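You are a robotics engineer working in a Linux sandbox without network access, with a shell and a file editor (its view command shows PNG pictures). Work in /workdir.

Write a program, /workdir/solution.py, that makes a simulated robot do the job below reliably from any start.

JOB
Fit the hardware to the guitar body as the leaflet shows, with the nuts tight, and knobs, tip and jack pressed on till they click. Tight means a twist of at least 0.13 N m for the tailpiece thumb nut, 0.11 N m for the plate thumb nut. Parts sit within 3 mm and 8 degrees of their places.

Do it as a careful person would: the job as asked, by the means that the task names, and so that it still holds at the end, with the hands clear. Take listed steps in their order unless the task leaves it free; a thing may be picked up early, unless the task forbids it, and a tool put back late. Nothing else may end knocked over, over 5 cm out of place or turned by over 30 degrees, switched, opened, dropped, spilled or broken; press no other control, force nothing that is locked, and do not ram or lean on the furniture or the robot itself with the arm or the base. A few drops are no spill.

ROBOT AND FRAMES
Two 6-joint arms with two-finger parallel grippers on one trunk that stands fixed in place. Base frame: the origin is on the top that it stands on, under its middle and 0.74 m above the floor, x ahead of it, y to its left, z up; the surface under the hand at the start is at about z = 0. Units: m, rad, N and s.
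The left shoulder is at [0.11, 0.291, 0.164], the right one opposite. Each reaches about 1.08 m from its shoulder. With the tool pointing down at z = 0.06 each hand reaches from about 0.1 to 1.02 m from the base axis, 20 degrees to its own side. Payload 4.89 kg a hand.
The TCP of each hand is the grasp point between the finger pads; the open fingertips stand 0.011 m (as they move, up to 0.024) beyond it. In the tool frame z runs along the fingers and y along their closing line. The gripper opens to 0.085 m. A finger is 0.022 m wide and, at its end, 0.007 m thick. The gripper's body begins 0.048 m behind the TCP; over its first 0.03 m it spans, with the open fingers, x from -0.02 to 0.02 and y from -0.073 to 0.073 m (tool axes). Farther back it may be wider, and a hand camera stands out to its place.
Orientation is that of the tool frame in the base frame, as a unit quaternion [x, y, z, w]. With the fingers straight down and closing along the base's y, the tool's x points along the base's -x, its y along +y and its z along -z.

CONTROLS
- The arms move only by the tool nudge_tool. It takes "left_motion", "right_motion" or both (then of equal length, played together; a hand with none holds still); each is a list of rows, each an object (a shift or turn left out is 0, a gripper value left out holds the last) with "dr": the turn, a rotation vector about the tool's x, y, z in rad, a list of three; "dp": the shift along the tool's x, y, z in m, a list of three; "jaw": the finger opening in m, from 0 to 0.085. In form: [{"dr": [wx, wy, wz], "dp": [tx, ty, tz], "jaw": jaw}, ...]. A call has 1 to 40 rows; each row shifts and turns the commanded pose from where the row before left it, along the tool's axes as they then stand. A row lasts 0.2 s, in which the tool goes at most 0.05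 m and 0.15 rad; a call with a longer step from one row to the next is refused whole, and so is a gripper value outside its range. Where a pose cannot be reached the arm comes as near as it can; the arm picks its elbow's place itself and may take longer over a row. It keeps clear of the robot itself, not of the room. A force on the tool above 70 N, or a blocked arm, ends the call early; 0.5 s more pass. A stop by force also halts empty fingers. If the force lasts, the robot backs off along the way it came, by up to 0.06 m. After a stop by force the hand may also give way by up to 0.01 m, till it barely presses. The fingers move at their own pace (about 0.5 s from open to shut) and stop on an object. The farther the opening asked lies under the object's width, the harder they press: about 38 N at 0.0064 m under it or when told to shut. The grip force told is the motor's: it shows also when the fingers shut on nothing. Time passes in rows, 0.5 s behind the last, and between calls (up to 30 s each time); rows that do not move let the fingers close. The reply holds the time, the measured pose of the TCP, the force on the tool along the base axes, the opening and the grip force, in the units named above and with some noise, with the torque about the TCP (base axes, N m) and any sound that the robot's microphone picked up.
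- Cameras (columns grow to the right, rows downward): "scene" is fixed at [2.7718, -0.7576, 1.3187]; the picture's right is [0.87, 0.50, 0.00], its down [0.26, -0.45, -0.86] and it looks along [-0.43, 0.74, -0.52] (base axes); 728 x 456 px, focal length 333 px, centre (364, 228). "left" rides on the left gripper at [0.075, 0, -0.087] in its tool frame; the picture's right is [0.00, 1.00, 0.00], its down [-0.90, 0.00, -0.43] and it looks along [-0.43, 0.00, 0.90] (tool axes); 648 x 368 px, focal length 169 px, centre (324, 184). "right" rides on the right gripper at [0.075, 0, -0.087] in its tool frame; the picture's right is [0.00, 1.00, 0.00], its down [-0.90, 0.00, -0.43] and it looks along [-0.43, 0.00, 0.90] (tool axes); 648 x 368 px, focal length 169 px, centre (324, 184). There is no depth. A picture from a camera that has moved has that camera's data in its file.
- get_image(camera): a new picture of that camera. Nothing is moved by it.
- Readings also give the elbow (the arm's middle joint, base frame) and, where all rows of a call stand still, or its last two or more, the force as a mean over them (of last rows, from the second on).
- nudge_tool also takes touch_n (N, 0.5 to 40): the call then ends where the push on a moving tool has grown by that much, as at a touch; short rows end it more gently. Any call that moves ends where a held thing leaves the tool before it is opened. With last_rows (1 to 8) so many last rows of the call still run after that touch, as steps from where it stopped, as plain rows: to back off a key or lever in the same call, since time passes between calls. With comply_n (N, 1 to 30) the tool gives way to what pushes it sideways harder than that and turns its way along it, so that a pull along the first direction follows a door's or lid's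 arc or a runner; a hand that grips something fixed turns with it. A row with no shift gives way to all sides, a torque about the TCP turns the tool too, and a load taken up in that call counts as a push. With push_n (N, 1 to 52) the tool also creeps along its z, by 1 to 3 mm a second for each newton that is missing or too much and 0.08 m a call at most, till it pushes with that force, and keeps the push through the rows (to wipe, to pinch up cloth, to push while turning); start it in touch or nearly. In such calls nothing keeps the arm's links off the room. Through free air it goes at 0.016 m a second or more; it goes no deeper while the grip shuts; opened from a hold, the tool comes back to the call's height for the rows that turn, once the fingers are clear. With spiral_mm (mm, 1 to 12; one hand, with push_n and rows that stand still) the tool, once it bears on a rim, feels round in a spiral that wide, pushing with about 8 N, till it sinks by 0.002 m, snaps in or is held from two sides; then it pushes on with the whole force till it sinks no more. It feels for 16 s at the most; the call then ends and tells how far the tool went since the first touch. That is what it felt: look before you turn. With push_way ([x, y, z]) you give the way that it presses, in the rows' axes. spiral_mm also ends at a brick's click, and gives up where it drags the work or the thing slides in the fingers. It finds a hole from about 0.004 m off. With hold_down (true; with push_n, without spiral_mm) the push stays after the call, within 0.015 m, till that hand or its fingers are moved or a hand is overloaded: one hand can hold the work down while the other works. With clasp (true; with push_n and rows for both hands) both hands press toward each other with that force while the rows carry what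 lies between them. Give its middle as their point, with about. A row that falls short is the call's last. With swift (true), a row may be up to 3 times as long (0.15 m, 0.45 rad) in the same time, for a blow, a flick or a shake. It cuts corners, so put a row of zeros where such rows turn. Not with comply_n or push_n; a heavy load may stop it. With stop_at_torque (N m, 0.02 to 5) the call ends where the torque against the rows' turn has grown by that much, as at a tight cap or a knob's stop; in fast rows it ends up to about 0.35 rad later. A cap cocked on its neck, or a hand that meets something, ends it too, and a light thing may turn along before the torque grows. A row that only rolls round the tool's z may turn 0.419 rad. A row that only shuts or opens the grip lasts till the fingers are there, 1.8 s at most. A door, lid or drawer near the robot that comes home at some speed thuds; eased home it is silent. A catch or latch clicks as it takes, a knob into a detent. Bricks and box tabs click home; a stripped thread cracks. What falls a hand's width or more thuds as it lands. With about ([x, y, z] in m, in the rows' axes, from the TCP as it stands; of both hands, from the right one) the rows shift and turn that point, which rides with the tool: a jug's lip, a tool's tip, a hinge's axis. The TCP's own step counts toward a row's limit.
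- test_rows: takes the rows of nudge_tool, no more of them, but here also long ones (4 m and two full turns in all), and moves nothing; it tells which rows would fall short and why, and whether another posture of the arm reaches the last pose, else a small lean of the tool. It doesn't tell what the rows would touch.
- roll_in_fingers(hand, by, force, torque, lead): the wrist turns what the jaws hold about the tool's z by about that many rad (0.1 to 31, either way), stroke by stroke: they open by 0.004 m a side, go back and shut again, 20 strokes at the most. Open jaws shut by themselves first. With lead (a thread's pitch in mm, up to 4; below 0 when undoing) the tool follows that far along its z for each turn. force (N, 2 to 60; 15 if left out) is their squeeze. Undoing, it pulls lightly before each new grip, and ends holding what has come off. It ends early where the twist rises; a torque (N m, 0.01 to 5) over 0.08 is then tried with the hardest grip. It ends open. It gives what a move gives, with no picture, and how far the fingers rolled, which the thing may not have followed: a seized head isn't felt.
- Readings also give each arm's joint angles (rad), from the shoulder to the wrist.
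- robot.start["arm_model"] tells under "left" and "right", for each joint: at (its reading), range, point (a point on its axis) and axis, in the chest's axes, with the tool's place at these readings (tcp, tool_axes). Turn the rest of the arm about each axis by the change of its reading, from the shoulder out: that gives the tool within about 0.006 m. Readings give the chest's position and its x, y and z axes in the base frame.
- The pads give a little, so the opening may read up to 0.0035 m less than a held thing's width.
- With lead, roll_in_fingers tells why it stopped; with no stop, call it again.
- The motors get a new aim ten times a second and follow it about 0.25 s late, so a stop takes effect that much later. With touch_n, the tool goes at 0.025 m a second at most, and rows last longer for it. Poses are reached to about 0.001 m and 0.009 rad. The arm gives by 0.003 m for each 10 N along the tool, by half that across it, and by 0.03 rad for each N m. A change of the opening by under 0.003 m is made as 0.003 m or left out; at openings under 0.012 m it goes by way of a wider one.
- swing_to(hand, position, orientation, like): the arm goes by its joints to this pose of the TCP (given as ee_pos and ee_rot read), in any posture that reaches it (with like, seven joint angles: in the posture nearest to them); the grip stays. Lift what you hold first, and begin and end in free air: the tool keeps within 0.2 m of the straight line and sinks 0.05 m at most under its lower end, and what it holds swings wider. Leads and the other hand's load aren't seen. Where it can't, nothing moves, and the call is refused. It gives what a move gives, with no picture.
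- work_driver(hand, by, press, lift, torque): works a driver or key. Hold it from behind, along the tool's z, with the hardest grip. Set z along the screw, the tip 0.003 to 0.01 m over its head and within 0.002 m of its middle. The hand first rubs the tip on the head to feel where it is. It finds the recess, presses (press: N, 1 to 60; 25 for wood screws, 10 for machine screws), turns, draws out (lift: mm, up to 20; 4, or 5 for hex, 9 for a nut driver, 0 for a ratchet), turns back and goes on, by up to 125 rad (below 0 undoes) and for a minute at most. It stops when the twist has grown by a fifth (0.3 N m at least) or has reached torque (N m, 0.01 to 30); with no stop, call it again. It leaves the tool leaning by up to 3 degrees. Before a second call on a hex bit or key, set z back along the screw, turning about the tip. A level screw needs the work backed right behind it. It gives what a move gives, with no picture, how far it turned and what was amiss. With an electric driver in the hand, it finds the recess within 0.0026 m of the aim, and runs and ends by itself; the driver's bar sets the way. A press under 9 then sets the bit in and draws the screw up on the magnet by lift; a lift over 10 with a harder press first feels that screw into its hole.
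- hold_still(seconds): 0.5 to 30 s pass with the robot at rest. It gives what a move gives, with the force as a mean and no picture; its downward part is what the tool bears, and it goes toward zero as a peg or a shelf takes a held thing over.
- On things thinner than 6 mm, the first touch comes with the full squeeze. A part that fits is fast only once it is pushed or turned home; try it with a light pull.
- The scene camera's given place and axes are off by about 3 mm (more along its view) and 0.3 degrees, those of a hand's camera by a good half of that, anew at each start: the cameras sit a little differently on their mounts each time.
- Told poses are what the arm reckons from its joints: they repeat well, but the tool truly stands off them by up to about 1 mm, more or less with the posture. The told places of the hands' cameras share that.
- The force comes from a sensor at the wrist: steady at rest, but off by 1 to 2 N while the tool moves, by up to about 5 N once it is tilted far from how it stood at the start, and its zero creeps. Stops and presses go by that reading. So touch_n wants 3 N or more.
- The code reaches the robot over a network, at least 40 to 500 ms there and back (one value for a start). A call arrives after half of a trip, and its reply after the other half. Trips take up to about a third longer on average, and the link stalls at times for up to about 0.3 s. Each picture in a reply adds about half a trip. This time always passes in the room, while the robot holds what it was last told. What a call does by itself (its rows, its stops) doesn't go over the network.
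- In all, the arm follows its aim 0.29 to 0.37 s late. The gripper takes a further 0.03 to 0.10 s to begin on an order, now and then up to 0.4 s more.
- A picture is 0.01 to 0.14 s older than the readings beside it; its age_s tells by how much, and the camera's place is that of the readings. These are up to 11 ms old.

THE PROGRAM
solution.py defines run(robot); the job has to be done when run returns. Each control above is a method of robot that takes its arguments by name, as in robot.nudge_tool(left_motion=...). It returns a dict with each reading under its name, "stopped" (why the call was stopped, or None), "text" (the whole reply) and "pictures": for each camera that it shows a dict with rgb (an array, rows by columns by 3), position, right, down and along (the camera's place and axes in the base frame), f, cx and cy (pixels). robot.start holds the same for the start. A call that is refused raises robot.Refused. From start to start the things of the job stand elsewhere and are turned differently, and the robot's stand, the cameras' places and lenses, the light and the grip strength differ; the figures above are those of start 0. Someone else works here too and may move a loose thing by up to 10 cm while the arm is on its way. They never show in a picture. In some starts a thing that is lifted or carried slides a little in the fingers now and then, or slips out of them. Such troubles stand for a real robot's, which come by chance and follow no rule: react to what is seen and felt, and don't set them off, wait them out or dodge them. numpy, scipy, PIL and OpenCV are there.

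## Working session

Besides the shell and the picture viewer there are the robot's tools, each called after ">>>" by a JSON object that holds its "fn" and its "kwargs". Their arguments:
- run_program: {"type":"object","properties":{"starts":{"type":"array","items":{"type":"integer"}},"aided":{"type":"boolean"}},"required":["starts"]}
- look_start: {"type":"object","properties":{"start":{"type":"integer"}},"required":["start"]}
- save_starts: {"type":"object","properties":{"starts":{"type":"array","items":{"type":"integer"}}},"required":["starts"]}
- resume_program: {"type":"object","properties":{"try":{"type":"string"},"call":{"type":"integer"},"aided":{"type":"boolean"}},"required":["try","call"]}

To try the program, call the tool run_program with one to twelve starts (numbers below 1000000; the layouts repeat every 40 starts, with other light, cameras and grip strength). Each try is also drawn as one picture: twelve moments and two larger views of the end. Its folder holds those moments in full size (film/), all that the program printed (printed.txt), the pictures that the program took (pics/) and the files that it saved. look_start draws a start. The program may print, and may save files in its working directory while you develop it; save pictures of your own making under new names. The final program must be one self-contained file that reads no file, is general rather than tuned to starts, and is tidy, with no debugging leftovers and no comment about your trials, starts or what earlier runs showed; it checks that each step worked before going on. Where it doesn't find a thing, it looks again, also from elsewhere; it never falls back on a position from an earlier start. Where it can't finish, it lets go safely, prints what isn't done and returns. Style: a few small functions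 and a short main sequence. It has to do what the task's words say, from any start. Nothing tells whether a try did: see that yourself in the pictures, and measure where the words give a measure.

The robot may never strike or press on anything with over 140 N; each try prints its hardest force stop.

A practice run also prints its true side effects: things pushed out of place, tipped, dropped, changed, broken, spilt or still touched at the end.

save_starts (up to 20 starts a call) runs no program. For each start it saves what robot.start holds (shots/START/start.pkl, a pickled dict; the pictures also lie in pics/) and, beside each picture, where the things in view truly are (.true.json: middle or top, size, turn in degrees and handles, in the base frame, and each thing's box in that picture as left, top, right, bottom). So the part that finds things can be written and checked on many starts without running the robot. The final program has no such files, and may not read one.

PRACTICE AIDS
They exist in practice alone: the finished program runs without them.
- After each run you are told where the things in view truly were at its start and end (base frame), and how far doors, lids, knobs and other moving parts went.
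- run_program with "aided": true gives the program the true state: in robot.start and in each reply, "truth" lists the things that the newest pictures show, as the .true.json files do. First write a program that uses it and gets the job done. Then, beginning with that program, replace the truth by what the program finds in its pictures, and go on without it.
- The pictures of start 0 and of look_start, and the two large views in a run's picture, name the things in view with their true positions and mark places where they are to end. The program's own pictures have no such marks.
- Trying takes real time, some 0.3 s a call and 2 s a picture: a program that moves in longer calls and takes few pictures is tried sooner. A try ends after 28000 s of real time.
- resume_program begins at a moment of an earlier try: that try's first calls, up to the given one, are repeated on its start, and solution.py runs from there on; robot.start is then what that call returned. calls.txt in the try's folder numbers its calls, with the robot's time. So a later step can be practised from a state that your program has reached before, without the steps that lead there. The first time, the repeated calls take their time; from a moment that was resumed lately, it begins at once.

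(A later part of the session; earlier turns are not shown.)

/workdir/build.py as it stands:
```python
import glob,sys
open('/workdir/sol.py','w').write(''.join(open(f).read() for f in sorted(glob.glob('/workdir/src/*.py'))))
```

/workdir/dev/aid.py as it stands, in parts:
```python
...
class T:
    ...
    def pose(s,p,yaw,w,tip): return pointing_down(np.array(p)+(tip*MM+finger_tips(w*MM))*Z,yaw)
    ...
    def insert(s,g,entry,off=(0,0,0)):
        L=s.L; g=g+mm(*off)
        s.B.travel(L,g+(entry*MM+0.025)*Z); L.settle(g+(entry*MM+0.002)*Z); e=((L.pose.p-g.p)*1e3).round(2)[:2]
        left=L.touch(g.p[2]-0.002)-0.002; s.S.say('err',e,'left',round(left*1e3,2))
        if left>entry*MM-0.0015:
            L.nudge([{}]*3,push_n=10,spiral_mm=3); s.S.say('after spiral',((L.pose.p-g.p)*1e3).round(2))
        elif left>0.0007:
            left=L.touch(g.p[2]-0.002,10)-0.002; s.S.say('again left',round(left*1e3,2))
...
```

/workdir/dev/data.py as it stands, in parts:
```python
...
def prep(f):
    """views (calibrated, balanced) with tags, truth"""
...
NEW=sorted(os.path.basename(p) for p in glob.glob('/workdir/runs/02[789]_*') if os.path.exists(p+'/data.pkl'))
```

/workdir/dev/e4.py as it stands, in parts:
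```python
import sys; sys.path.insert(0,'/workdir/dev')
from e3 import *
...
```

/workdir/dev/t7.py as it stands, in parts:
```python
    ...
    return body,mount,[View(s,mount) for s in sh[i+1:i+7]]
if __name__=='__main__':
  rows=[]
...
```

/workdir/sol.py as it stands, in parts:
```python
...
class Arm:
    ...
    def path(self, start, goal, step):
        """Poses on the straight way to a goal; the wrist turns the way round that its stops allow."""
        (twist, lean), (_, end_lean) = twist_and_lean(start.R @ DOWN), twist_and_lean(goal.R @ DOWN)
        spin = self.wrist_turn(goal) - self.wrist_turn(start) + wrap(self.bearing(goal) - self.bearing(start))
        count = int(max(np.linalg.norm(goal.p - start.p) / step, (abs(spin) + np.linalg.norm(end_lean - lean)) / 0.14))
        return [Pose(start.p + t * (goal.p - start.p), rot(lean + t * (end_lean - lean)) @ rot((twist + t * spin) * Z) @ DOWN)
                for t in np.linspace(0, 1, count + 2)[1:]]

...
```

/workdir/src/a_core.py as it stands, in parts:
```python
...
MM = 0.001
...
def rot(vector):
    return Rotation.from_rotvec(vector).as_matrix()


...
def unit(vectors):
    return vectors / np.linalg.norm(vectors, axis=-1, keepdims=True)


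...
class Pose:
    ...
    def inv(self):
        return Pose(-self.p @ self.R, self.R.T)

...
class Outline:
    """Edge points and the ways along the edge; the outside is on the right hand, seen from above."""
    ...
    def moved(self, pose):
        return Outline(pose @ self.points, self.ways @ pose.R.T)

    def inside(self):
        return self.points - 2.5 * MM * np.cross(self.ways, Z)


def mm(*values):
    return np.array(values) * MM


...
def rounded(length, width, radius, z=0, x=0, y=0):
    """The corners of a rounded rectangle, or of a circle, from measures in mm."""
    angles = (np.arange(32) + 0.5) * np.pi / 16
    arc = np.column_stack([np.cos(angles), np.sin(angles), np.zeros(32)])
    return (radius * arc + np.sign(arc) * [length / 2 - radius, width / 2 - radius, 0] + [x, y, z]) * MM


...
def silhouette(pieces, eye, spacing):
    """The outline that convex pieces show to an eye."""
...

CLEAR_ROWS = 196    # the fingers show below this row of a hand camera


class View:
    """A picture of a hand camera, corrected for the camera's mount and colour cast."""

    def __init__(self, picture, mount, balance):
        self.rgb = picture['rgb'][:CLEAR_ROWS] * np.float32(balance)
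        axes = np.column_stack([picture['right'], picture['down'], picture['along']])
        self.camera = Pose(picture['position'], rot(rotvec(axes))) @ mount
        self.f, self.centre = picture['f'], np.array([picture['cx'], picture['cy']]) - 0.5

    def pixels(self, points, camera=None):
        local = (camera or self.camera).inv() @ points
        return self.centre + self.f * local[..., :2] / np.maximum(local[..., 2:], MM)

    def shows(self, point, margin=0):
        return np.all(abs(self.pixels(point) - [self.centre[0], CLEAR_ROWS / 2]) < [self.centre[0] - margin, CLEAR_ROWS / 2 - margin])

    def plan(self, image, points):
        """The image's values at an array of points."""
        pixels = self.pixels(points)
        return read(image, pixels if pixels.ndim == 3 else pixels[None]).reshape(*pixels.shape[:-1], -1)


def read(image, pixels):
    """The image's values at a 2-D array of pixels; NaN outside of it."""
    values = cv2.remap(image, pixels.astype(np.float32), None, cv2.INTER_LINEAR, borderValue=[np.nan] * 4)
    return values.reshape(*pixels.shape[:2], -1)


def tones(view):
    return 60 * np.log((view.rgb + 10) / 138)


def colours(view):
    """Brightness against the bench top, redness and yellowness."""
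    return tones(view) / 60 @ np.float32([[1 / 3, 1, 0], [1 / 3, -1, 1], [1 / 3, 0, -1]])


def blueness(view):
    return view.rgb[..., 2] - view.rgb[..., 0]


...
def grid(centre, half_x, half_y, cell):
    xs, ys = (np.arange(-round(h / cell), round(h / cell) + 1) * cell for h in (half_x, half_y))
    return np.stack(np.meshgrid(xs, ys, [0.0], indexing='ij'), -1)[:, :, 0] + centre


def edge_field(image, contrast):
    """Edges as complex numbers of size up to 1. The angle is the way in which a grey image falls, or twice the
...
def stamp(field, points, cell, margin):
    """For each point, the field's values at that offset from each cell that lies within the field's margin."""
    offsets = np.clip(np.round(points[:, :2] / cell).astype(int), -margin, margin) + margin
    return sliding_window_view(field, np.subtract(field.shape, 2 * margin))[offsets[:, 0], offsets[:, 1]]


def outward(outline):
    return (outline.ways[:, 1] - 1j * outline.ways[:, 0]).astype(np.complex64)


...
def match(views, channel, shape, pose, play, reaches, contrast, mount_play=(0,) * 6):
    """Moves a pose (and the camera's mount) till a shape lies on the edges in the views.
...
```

View /workdir/pics/m.png

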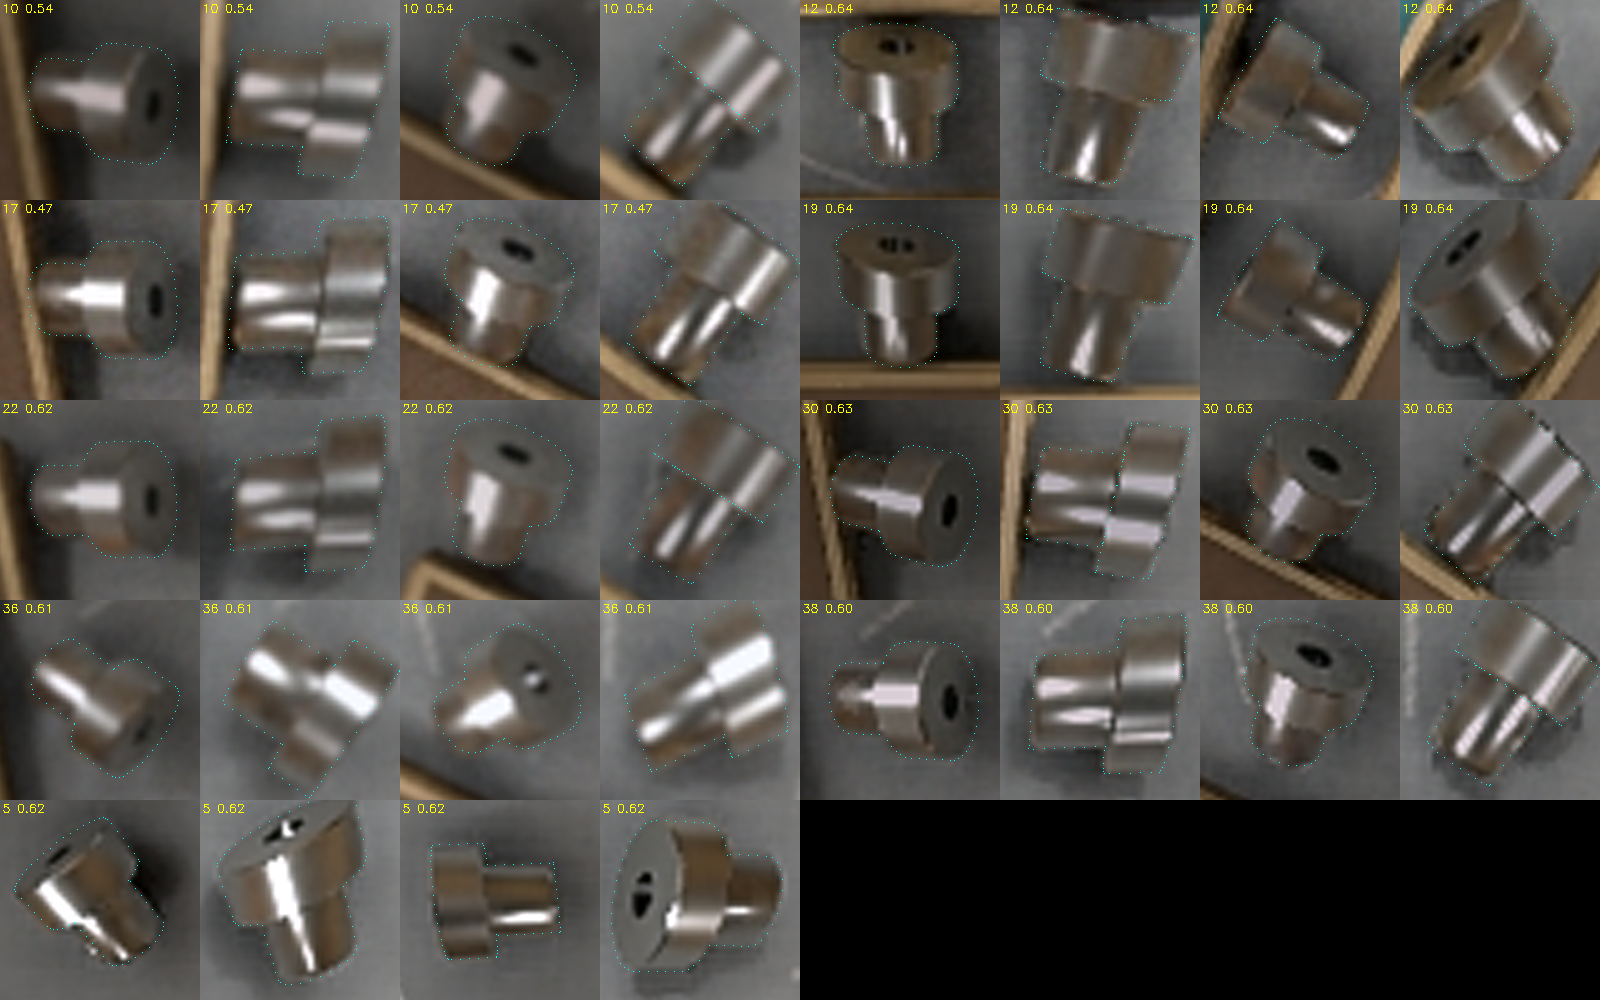

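```bash
cd /workdir && cat > src/d_parts.py <<'E'


# ---------------------------------------------------------------- the parts

BOARD_TOP = 0.009


def slab(length, width, radius, low, high, x=0, y=0):
    return np.vstack([rounded(length, width, radius, z, x, y) for z in (low, high)])


def drum(diameter, low, high, bevel=0):
    return np.vstack([slab(diameter, diameter, diameter / 2, low, high - bevel),
                      rounded(diameter - 2 * bevel, diameter - 2 * bevel, diameter / 2 - bevel, high)])


class Part:
    """A kind of part. Its frame lies in its middle, with x along it and z up as it is fitted.

    pieces are convex; colour and spread are in the units of colours(); marks are places (x, z) on its top or bottom
    that differ from the rest of it by about tint, and so tell which way round it lies.
    """

    def __init__(self, name, pieces, colour, spread, marks, tint=(-0.5, 0, 0)):
        self.name, self.pieces, self.colour, self.spread = name, pieces, np.array(colour), np.array(spread)
        self.marks, self.tint = np.insert(mm(*marks), 1, 0, axis=1), np.array(tint)
        self.size = np.ptp(np.vstack(pieces), axis=0)
        self.round = self.size[0] < 0.03
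        self.cell = max(self.size[0] / 40, 1.25 * MM)

    def under(self, turn):
        """How far its lowest point lies under its middle."""
        return -(np.vstack(self.pieces) @ turn[2]).min()

    def rests(self):
        """The ways in which it can lie, each with the turns about the vertical that look different."""
        yaws = np.arange(0, np.pi, 3.6 * self.cell / self.size.max())
        if self.round:
            return [(np.eye(3), [0]), (rot(np.pi * X), [0]), (rot((1.35 if self is JACK else np.pi / 2) * Y), [*yaws, *yaws + np.pi])]
        return [(rot(lean * X), yaws) for lean in (0, np.pi / 2, np.pi)]

    def edges(self, turn, eye):
        """The edges that show best: the rim of the face that is up, but the silhouette of what is black or curved."""
        if self.colour[0] > -0.9 and (abs(turn[2, 2]) > 0.7 or not self.round):
            eye = 0.25 * np.round(turn[2])
        return silhouette(self.pieces, eye, 1.3 * self.cell)

    def likeness(self, seen):
        return np.float32(np.nan_to_num(1 / (1 + (((seen - self.colour) / self.spread) ** 4).sum(axis=-1))))


PICKUP, POLES = [slab(86, 35, 5, -14, 14)], [(x, 14) for x in np.linspace(-23, 23, 6)]
FRAME = ([slab(101, 7, 1, 3.9, 4, y=y) for y in (-21.5, 21.5)] + [slab(7, 50, 1, 3.9, 4, x=x) for x in (-47, 47)]
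         + [slab(3, 3, 1, -4, 4, x=47)])
STEEL = (-0.25, 0.05, 0.06), (0.9, 0.16, 0.22)
CREAM_PICKUP = Part('cream pickup', PICKUP, (0.3, 0.06, 0.11), (0.5, 0.12, 0.13), POLES)
BLACK_PICKUP = Part('black pickup', PICKUP, (-1.1, 0, 0), (0.8, 0.15, 0.15), POLES, (0.4, 0, 0))
RING = Part('pickup ring', FRAME, (0.45, 0.02, -0.01), (0.5, 0.1, 0.1), [(0, 4)])
COLLAR = Part('bridge collar', [drum(15, -4, 4, 0.7)], (-0.2, 0.23, 0.7), (0.9, 0.14, 0.35), [(0, 4)])
TAILPIECE = Part('tailpiece', [slab(106, 18, 5, -6.5, 6.5)], (-1.25, -0.02, -0.02), (0.75, 0.15, 0.15), [(-41, 6.5), (41, 6.5)])
BRIDGE = Part('guitar bridge', [slab(92, 14, 3, -7, 4), slab(60, 7, 0.5, 4, 7)], (-0.35, 0.08, 0.3), (0.9, 0.17, 0.45),
              [(x, 5.5) for x in np.linspace(-25, 25, 6)], (0, 0, 0.3))
TAIL_NUT = Part('tailpiece thumb nut', [drum(18.6, -5.5, 5.5, 1.3)], *STEEL, [(0, 5.5)])
JACK = Part('barrel jack', [drum(20.7, 2, 10.5, 0.6), drum(13, -10, 2)], *STEEL, [(0, 10.5)])
PLATE = Part('control plate', [slab(174, 34, 11, -4, -1.3), slab(112, 22, 8, -15, -4)], (0.3, 0.03, 0), (0.5, 0.1, 0.12),
             [(23, 0.1), (-9, 0.1)])
PLATE_NUT = Part('plate thumb nut', [drum(16, -5, 5, 1.3)], (-1.4, 0.02, -0.02), (0.85, 0.2, 0.2), [(0, 5)])
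TIP = Part('switch tip', [drum(11.5, -8.2, 8.2, 2.5)], (-0.7, 1.05, -0.02), (0.8, 0.5, 0.22), [(0, -8.2)])
KNOB = Part('guitar knob', [drum(20, -8.5, 8.5, 2.4)], (-0.3, 0.46, 0.9), (0.7, 0.2, 0.45), [(0, -8.5)])
PARTS = [CREAM_PICKUP, BLACK_PICKUP, RING, COLLAR, TAILPIECE, BRIDGE, TAIL_NUT, JACK, PLATE, PLATE_NUT, TIP, KNOB]


def mosaic(part, views, places):
    """The edges and the part's colour at some places, summed over the views, and their weight: steep views count most."""
    edges, like, total = 0, 0, 0
    for view in views:
        plan = view.plan(view.colours, places)
        weight = np.float32(unit(view.camera.p - places)[..., 2] ** 6 * np.isfinite(plan[..., 0]))
        edges, like, total = edges + weight * edge_field(plan * HUES, 3), like + weight * part.likeness(plan), total + weight
    return edges, like, total


def rate(outline, yaw, edges, like, cell, margin):
    """For each cell, how well edges run along each of the four sides of an outline, and how right the colour inside is."""
    sides = np.round((np.angle(outward(outline)) - yaw) / (np.pi / 2)) % 4 == np.arange(4)[:, None]
    weights = np.complex64(sides / np.maximum(sides.sum(axis=1, keepdims=True), 1) * outward(outline).conj() ** 2)
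    return np.vstack([np.tensordot(weights, stamp(edges, outline.points, cell, margin), 1).real,
                      stamp(like, outline.inside()[::2], cell, margin).mean(axis=0, keepdims=True)])


def spot(part, views, centre, half, floors):
    """Scores and rough poses of what looks like the part round a centre, the best first.

    In a small field each view is held against the outline that it would show, in a wide one all against that from above.
    """
    groups = [([view], view.camera.p) for view in views] if max(half) < 0.04 else [(views, None)]
    cell, margin = part.cell, int(0.65 * np.linalg.norm(part.size) / part.cell)
    found = []
    for (rest, yaws), floor in product(part.rests(), floors):
        middle = np.array([*centre[:2], floor + part.under(rest)])
        rim = (part.edges(rest, 0.25 * rest[2]).points @ rest[2]).mean() * Z
        places = grid(middle + rim, *np.add(half, margin * cell), cell)
        layers = [mosaic(part, group, places) for group, _ in groups]
        total, scores = 0.05 + sum(layer[2] for layer in layers), []
        for yaw in yaws:
            turn, rates = rot(yaw * Z) @ rest, 0
            for (edges, like, _), (_, eye) in zip(layers, groups):
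                eye = 0.25 * Z if eye is None else eye - middle
                outline = part.edges(turn, eye @ turn).moved(Pose(-rim, turn)).cast(eye - rim)
                rates = rates + rate(outline, yaw, edges / total, like / total, cell, margin)
            scores.append(np.prod(np.maximum(rates[:4], 0.03), axis=0) ** 0.25 * rates[4])
        best, turn = np.max(scores, axis=0), np.argmax(scores, axis=0)
        found += [(best[i, j], Pose(places[i + margin, j + margin] - rim, rot(yaws[turn[i, j]] * Z) @ rest))
                  for i, j in np.argwhere((best > 0.1) & (best == cv2.dilate(best, np.ones((11, 11)))))]
    return sorted(found, key=lambda entry: -entry[0])


def fit(part, views, pose):
    """Refines a rough pose. Returns a score, made of edges, colour and marks, and the pose."""
    def shape(eye):
        return part.edges(pose.R, eye)

    lean = 0.15 if not part.round else 0.1 if abs(pose.R[2, 2]) < 0.7 else 0
    play = (0.003, 0.003, 0.001 if part.round else 0.004, lean, lean, 0.15)
    fitted, share, _ = match(views, hues, shape, pose, play, (3, 2, 2, 1.5) if part.round else (4, 3, 3, 2, 2, 1.5), 6)
    like, marked = [], []
    for view in views:
        eye = fitted.inv() @ view.camera.p
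        inside = view.plan(view.colours, shape(eye).moved(fitted).inside())
        like += [*part.likeness(inside[np.isfinite(inside[:, 0])])]
        if unit(eye)[2] * np.sign(part.marks[0, 2]) > (-0.3 if part is BRIDGE else 0.3):
            marked += [*(view.plan(view.colours, fitted @ part.marks) - np.nanmedian(inside, axis=0)) @ part.tint]
    marked = np.maximum(np.nanmean(marked) / (part.tint @ part.tint), 0) if np.isfinite(marked).any() else 0.5
    return share, np.mean(like), marked / (1 + marked), fitted
E
python3 - <<'E'
s=open('/workdir/src/a_core.py').read()
a=s.index('def tones'); b=s.index('def blueness')
s=s[:a]+'''def hues(view):
    return view.colours * HUES


'''+s[b:]
s=s.replace('''        axes = np.column_stack([picture''','''        logs = cv2.GaussianBlur(np.log((self.rgb + 10) / 138), (0, 0), 0.5)
        self.colours = logs @ np.float32([[1 / 3, 1, 0], [1 / 3, -1, 1], [1 / 3, 0, -1]])
        axes = np.column_stack([picture''')
s=s.replace('''    """A picture of a hand camera, corrected for the camera's mount and colour cast."""''','''    """A picture of a hand camera, corrected for the camera's mount and colour cast.

    colours holds, as logarithms, the brightness against the bench top, the redness and the yellowness.
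    """''')
s=s.replace("below this row of a hand camera\n","below this row of a hand camera\nHUES = np.float32([100, 170, 170])      # what brightness, redness and yellowness count for in an edge\n")
s=s.replace('''    def inside(self):''','''    def cast(self, eye):
        """The outline as an eye sees it on the plane z = 0."""
        here, ahead = (eye + (p - eye) * eye[2] / (eye[2] - p[:, 2:]) for p in (self.points, self.points + MM * self.ways))
        return Outline(here, unit(ahead - here + 1e-12))

    def inside(self):''')
open('/workdir/src/a_core.py','w').write(s)
E
python3 build.py
cat > dev/e3.py <<'E'
import sys; sys.path.insert(0,'/workdir/dev')
from data import *
import time,warnings; warnings.simplefilter('ignore')
BY={p.name:p for p in PARTS}
def pairs(d,names):
    vs=[v for v in d['views'] if v.tag.startswith('close')]
    for a,b in zip(vs[::2],vs[1::2]):
        part=BY[a.tag[6:]]
        if names and part not in names: continue
        mid=(a.camera.p+b.camera.p)/2
        ts=[t for v in (a,b) for t in v.truth if t['name']==part.name] or d['truth'][part.name]
        t=min(ts,key=lambda t:np.linalg.norm((mid-t['centre'])[:2]))
        if np.linalg.norm((mid-t['centre'])[:2])<0.03: yield part,[a,b]+[v for v in d['views'] if v.tag=='more '+part.name][:2],t
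def tile(part,v,p,txt,size=160):
    c=v.pixels(p.p); k=size/160*(4 if part.round else 1.6 if part is not PLATE else 0.8)
    im=cv2.warpAffine(np.clip(v.rgb,0,255).astype(np.uint8),np.float32([[k,0,-k*c[0]+size/2],[0,k,-k*c[1]+size/2]]),(size,size),flags=cv2.INTER_CUBIC)
    for q in (v.pixels(part.edges(p.R,p.inv()@v.camera.p).moved(p).points)-c)*k+size/2: cv2.circle(im,tuple(np.round(q).astype(int)),0,(0,255,255),1)
    for q in (v.pixels(p@part.marks)-c)*k+size/2: cv2.circle(im,tuple(np.round(q).astype(int)),1,(0,255,0),1)
    cv2.putText(im,txt,(2,12),0,0.4,(255,255,0),1); return im
def sheet(tiles,n=10):
    tiles=tiles+[np.zeros_like(tiles[0])]*(-len(tiles)%n)
    cv2.imwrite('/workdir/pics/m.png',np.vstack([np.hstack(tiles[i:i+n]) for i in range(0,len(tiles),n)])[...,::-1])
def hyps(part,vs,c):
    found=spot(part,vs,c,(0.015,0.015),(0,0.009))[:6]
    return sorted([(s,*fit(part,vs,Pose(p.p,rot(a*Z)@p.R))) for s,p in found for a in ((0,np.pi) if not(part.round and abs(p.R[2,2])>0.7) else (0,))],key=lambda e:-score(e))
def score(e): return e[1]*e[2]*(0.5+e[3])
if __name__=='__main__':
  names=[globals()[a] for a in sys.argv[1:]]; res={}; off={}; tiles=[]
  for f in NEW:
    d=prep(f)
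    for part,vs,t in pairs(d,names):
        c=np.array(t['centre']); H=hyps(part,vs,c+[0.003,-0.002,0])
        if not H: print('NONE',f,part.name); continue
        sp,sh,li,mk,p=H[0]; tilt=np.degrees(np.arccos(np.clip(p.R[2,2],-1,1))); tt=t['tilt']
        other=max([score(h) for h in H if h[-1].R[:,2]@p.R[:,2]<0.7 or (part is PLATE and h[-1].R[:,0]@p.R[:,0]<0)],default=0)
        e=(p.p-c)*1e3; off.setdefault((f,vs[0].hand),[]).append(e)
        res.setdefault(part.name,[]).append([*e,tilt-tt,sp,sh,li,mk,score(H[0]),score(H[0])/(other+1e-3),(f,vs[0].hand)])
        if np.abs(e).max()>(3 if vs[0].hand=='left' else 5) or abs(tilt-tt)>8 or len(names)==1:
            print(f[4:],part.name,e.round(1),'tilt',round(tilt),t['tilt'],'spot %.2f share %.2f like %.2f mark %.2f'%(sp,sh,li,mk),'score %.2f/%.2f'%(score(H[0]),other))
            tiles+=[tile(part,v,p,f'{f[9:]} {sh:.2f} {li:.2f}') for v in vs[:2]]
  for k,r in res.items():
    r=np.array([[*(np.array(x[:3])-np.median(off[x[-1]],0)*[1,1,0]),*x[3:-1]] for x in r]); print(f'{k:20s}',len(r),'med',np.median(r,0).round(2),'sd',(1.48*np.median(abs(r-np.median(r,0)),0))[:4].round(2),'min',r[:,4:].min(0).round(2))
  if tiles: sheet(tiles[:70])
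E
export OMP_NUM_THREADS=1 OPENBLAS_NUM_THREADS=1; time python3 dev/e3.py
```

```text
start10 cream pickup [-1.1 -0.6  2.1] tilt 156 26 spot 0.66 share 0.93 like 0.89 mark 0.33 score 0.69/0.67
start10 guitar bridge [  0.6   0.1 -12.9] tilt 31 0 spot 0.64 share 0.78 like 0.79 mark 0.54 score 0.64/0.52
start10 control plate [-0.8 -0.9  1.2] tilt 11 0 spot 0.76 share 0.73 like 0.96 mark 0.66 score 0.81/0.58
start12 tailpiece [-1.1  2.5 -1.8] tilt 10 0 spot 0.66 share 0.73 like 0.78 mark 0.62 score 0.64/0.48
start12 guitar bridge [ -3.1   1.2 -15.3] tilt 25 11 spot 0.52 share 0.54 like 0.82 mark 0.56 score 0.47/0.47
start22 black pickup [-0.1 -0.6 -1.9] tilt 85 0 spot 0.61 share 0.62 like 0.81 mark 0.33 score 0.42/0.41
start22 guitar bridge [-0.5 -0.2  1.6] tilt 22 0 spot 0.71 share 0.66 like 0.87 mark 0.66 score 0.66/0.41
start25 guitar bridge [ -0.4  -3.5 -10.3] tilt 28 11 spot 0.56 share 0.61 like 0.88 mark 0.62 score 0.60/0.55
start30 guitar bridge [-1.4  0.9 -3.6] tilt 30 0 spot 0.58 share 0.64 like 0.82 mark 0.65 score 0.60/0.44
start38 guitar knob [ 1.1 -0.8 -5.7] tilt 0 0 spot 0.54 share 0.62 like 0.88 mark 0.33 score 0.45/0.29
start39 tailpiece [ 0.9 -0.2 -1.9] tilt 10 0 spot 0.52 share 0.74 like 0.80 mark 0.70 score 0.71/0.49
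start5 guitar knob [ 0.3 -1.3 -6.7] tilt 0 0 spot 0.59 share 0.55 like 0.88 mark 0.33 score 0.41/0.35
start5 guitar knob [ 0.8 -1.4 -3.3] tilt 0 0 spot 0.70 share 0.62 like 0.88 mark 0.33 score 0.45/0.33
start5 guitar knob [ 0.1 -1.3 -6.6] tilt 0 0 spot 0.58 share 0.58 like 0.86 mark 0.33 score 0.41/0.32
cream pickup         11 med [-0.29  0.15 -0.25  2.49  0.71  0.74  0.96  0.47  0.69  1.17] sd [0.68 0.43 1.39 1.64] min [0.5  0.64 0.75 0.33 0.57 1.01]
black pickup         12 med [ 0.36  0.36 -2.54  1.99  0.6   0.68  0.68  0.57  0.49  1.21] sd [0.62 0.53 1.46 2.09] min [0.48 0.61 0.6  0.33 0.42 1.02]
pickup ring          24 med [-0.2  -0.07  0.89  0.73  0.7   0.85  0.99  0.63  0.88  1.36] sd [0.71 0.57 0.84 0.46] min [0.54 0.48 0.85 0.46 0.52 1.15]
tailpiece            12 med [ 0.64 -0.26 -1.75  2.43  0.66  0.77  0.81  0.69  0.73  1.4 ] sd [0.96 0.85 0.68 1.97] min [0.5  0.68 0.72 0.45 0.56 1.13]
guitar bridge        12 med [-0.42 -0.16 -1.01  5.06  0.57  0.72  0.88  0.66  0.66  1.39] sd [2.18 0.82 0.62 6.07] min [0.35 0.47 0.79 0.45 0.47 1.02]
control plate        10 med [-0.12  0.56  0.48  4.84  0.76  0.78  0.98  0.65  0.87  1.4 ] sd [0.21 0.32 0.66 3.29] min [0.52 0.73 0.94 0.57 0.81 1.28]
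bridge collar        20 med [-0.03  0.19 -0.18  0.    0.76  0.74  0.95  0.77  0.87  1.53] sd [0.23 0.16 0.35 0.  ] min [0.61 0.59 0.77 0.73 0.71 1.37]
tailpiece thumb nut  20 med [ 0.08  0.01 -0.45  0.    0.83  0.86  0.98  0.74  1.04  1.48] sd [0.13 0.09 0.29 0.  ] min [0.65 0.67 0.88 0.66 0.82 1.37]
barrel jack          10 med [ 0.27 -0.33 -0.85  0.19  0.4   0.7   0.89  0.62  0.68  2.61] sd [0.1  0.13 0.9  1.25] min [0.34 0.62 0.82 0.15 0.41 1.6 ]
plate thumb nut      20 med [ 0.    0.   -0.52  0.    0.68  0.85  0.64  0.69  0.62  1.4 ] sd [0.09 0.08 0.47 0.  ] min [0.59 0.67 0.53 0.65 0.46 1.18]
guitar knob          25 med [-0.05 -0.23 -0.95  0.    0.73  0.65  0.89  0.33  0.49  1.51] sd [0.26 0.32 0.75 0.  ] min [0.54 0.55 0.86 0.33 0.41 1.11]
switch tip           10 med [-0.29 -0.28  0.25 -0.62  0.7   0.91  0.83  0.33  0.62  1.33] sd [0.13 0.28 0.36 2.48] min [0.67 0.7  0.78 0.33 0.55 1.02]
real	1m17.510s
user	1m16.829s
sys	0m0.652s
```

View /workdir/pics/m.png

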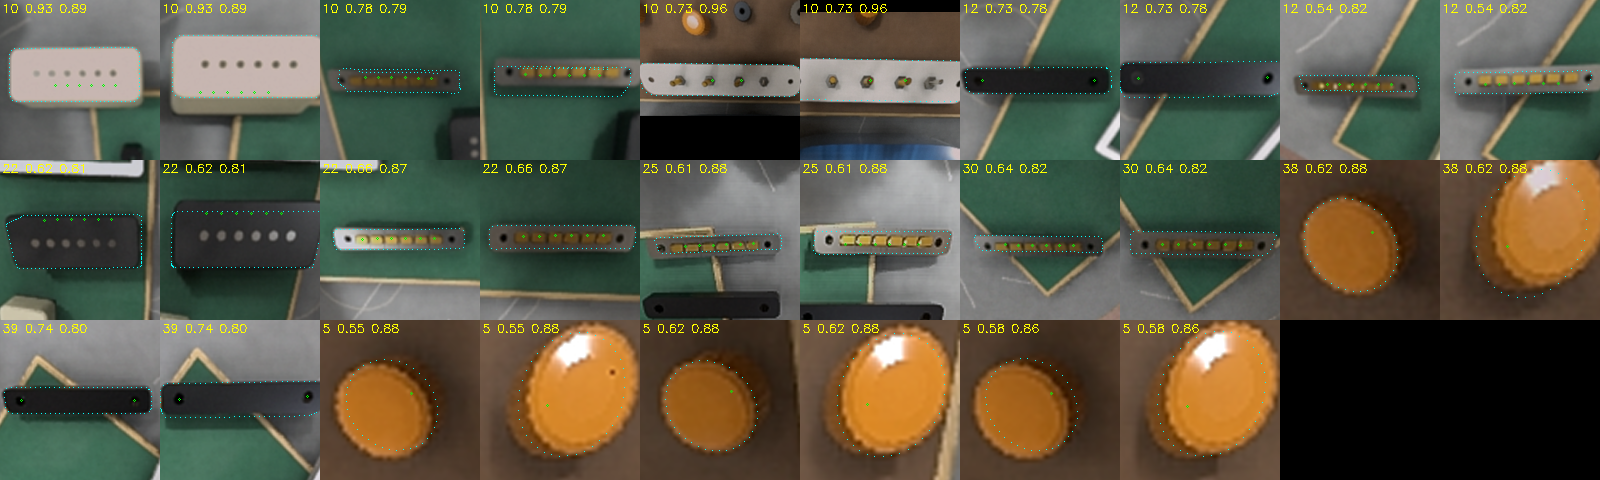

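```bash
cd /workdir; ls; wc -l src/*.py
```

```text
__pycache__
build.py
dev
devlib.py
mlib.py
pics
runs
shots
sol.py
solution.py
src
start0
vlib.py
  273 src/a_core.py
  126 src/b_arm.py
  102 src/c_body.py
  134 src/d_parts.py
  106 src/e_bench.py
  741 total
```

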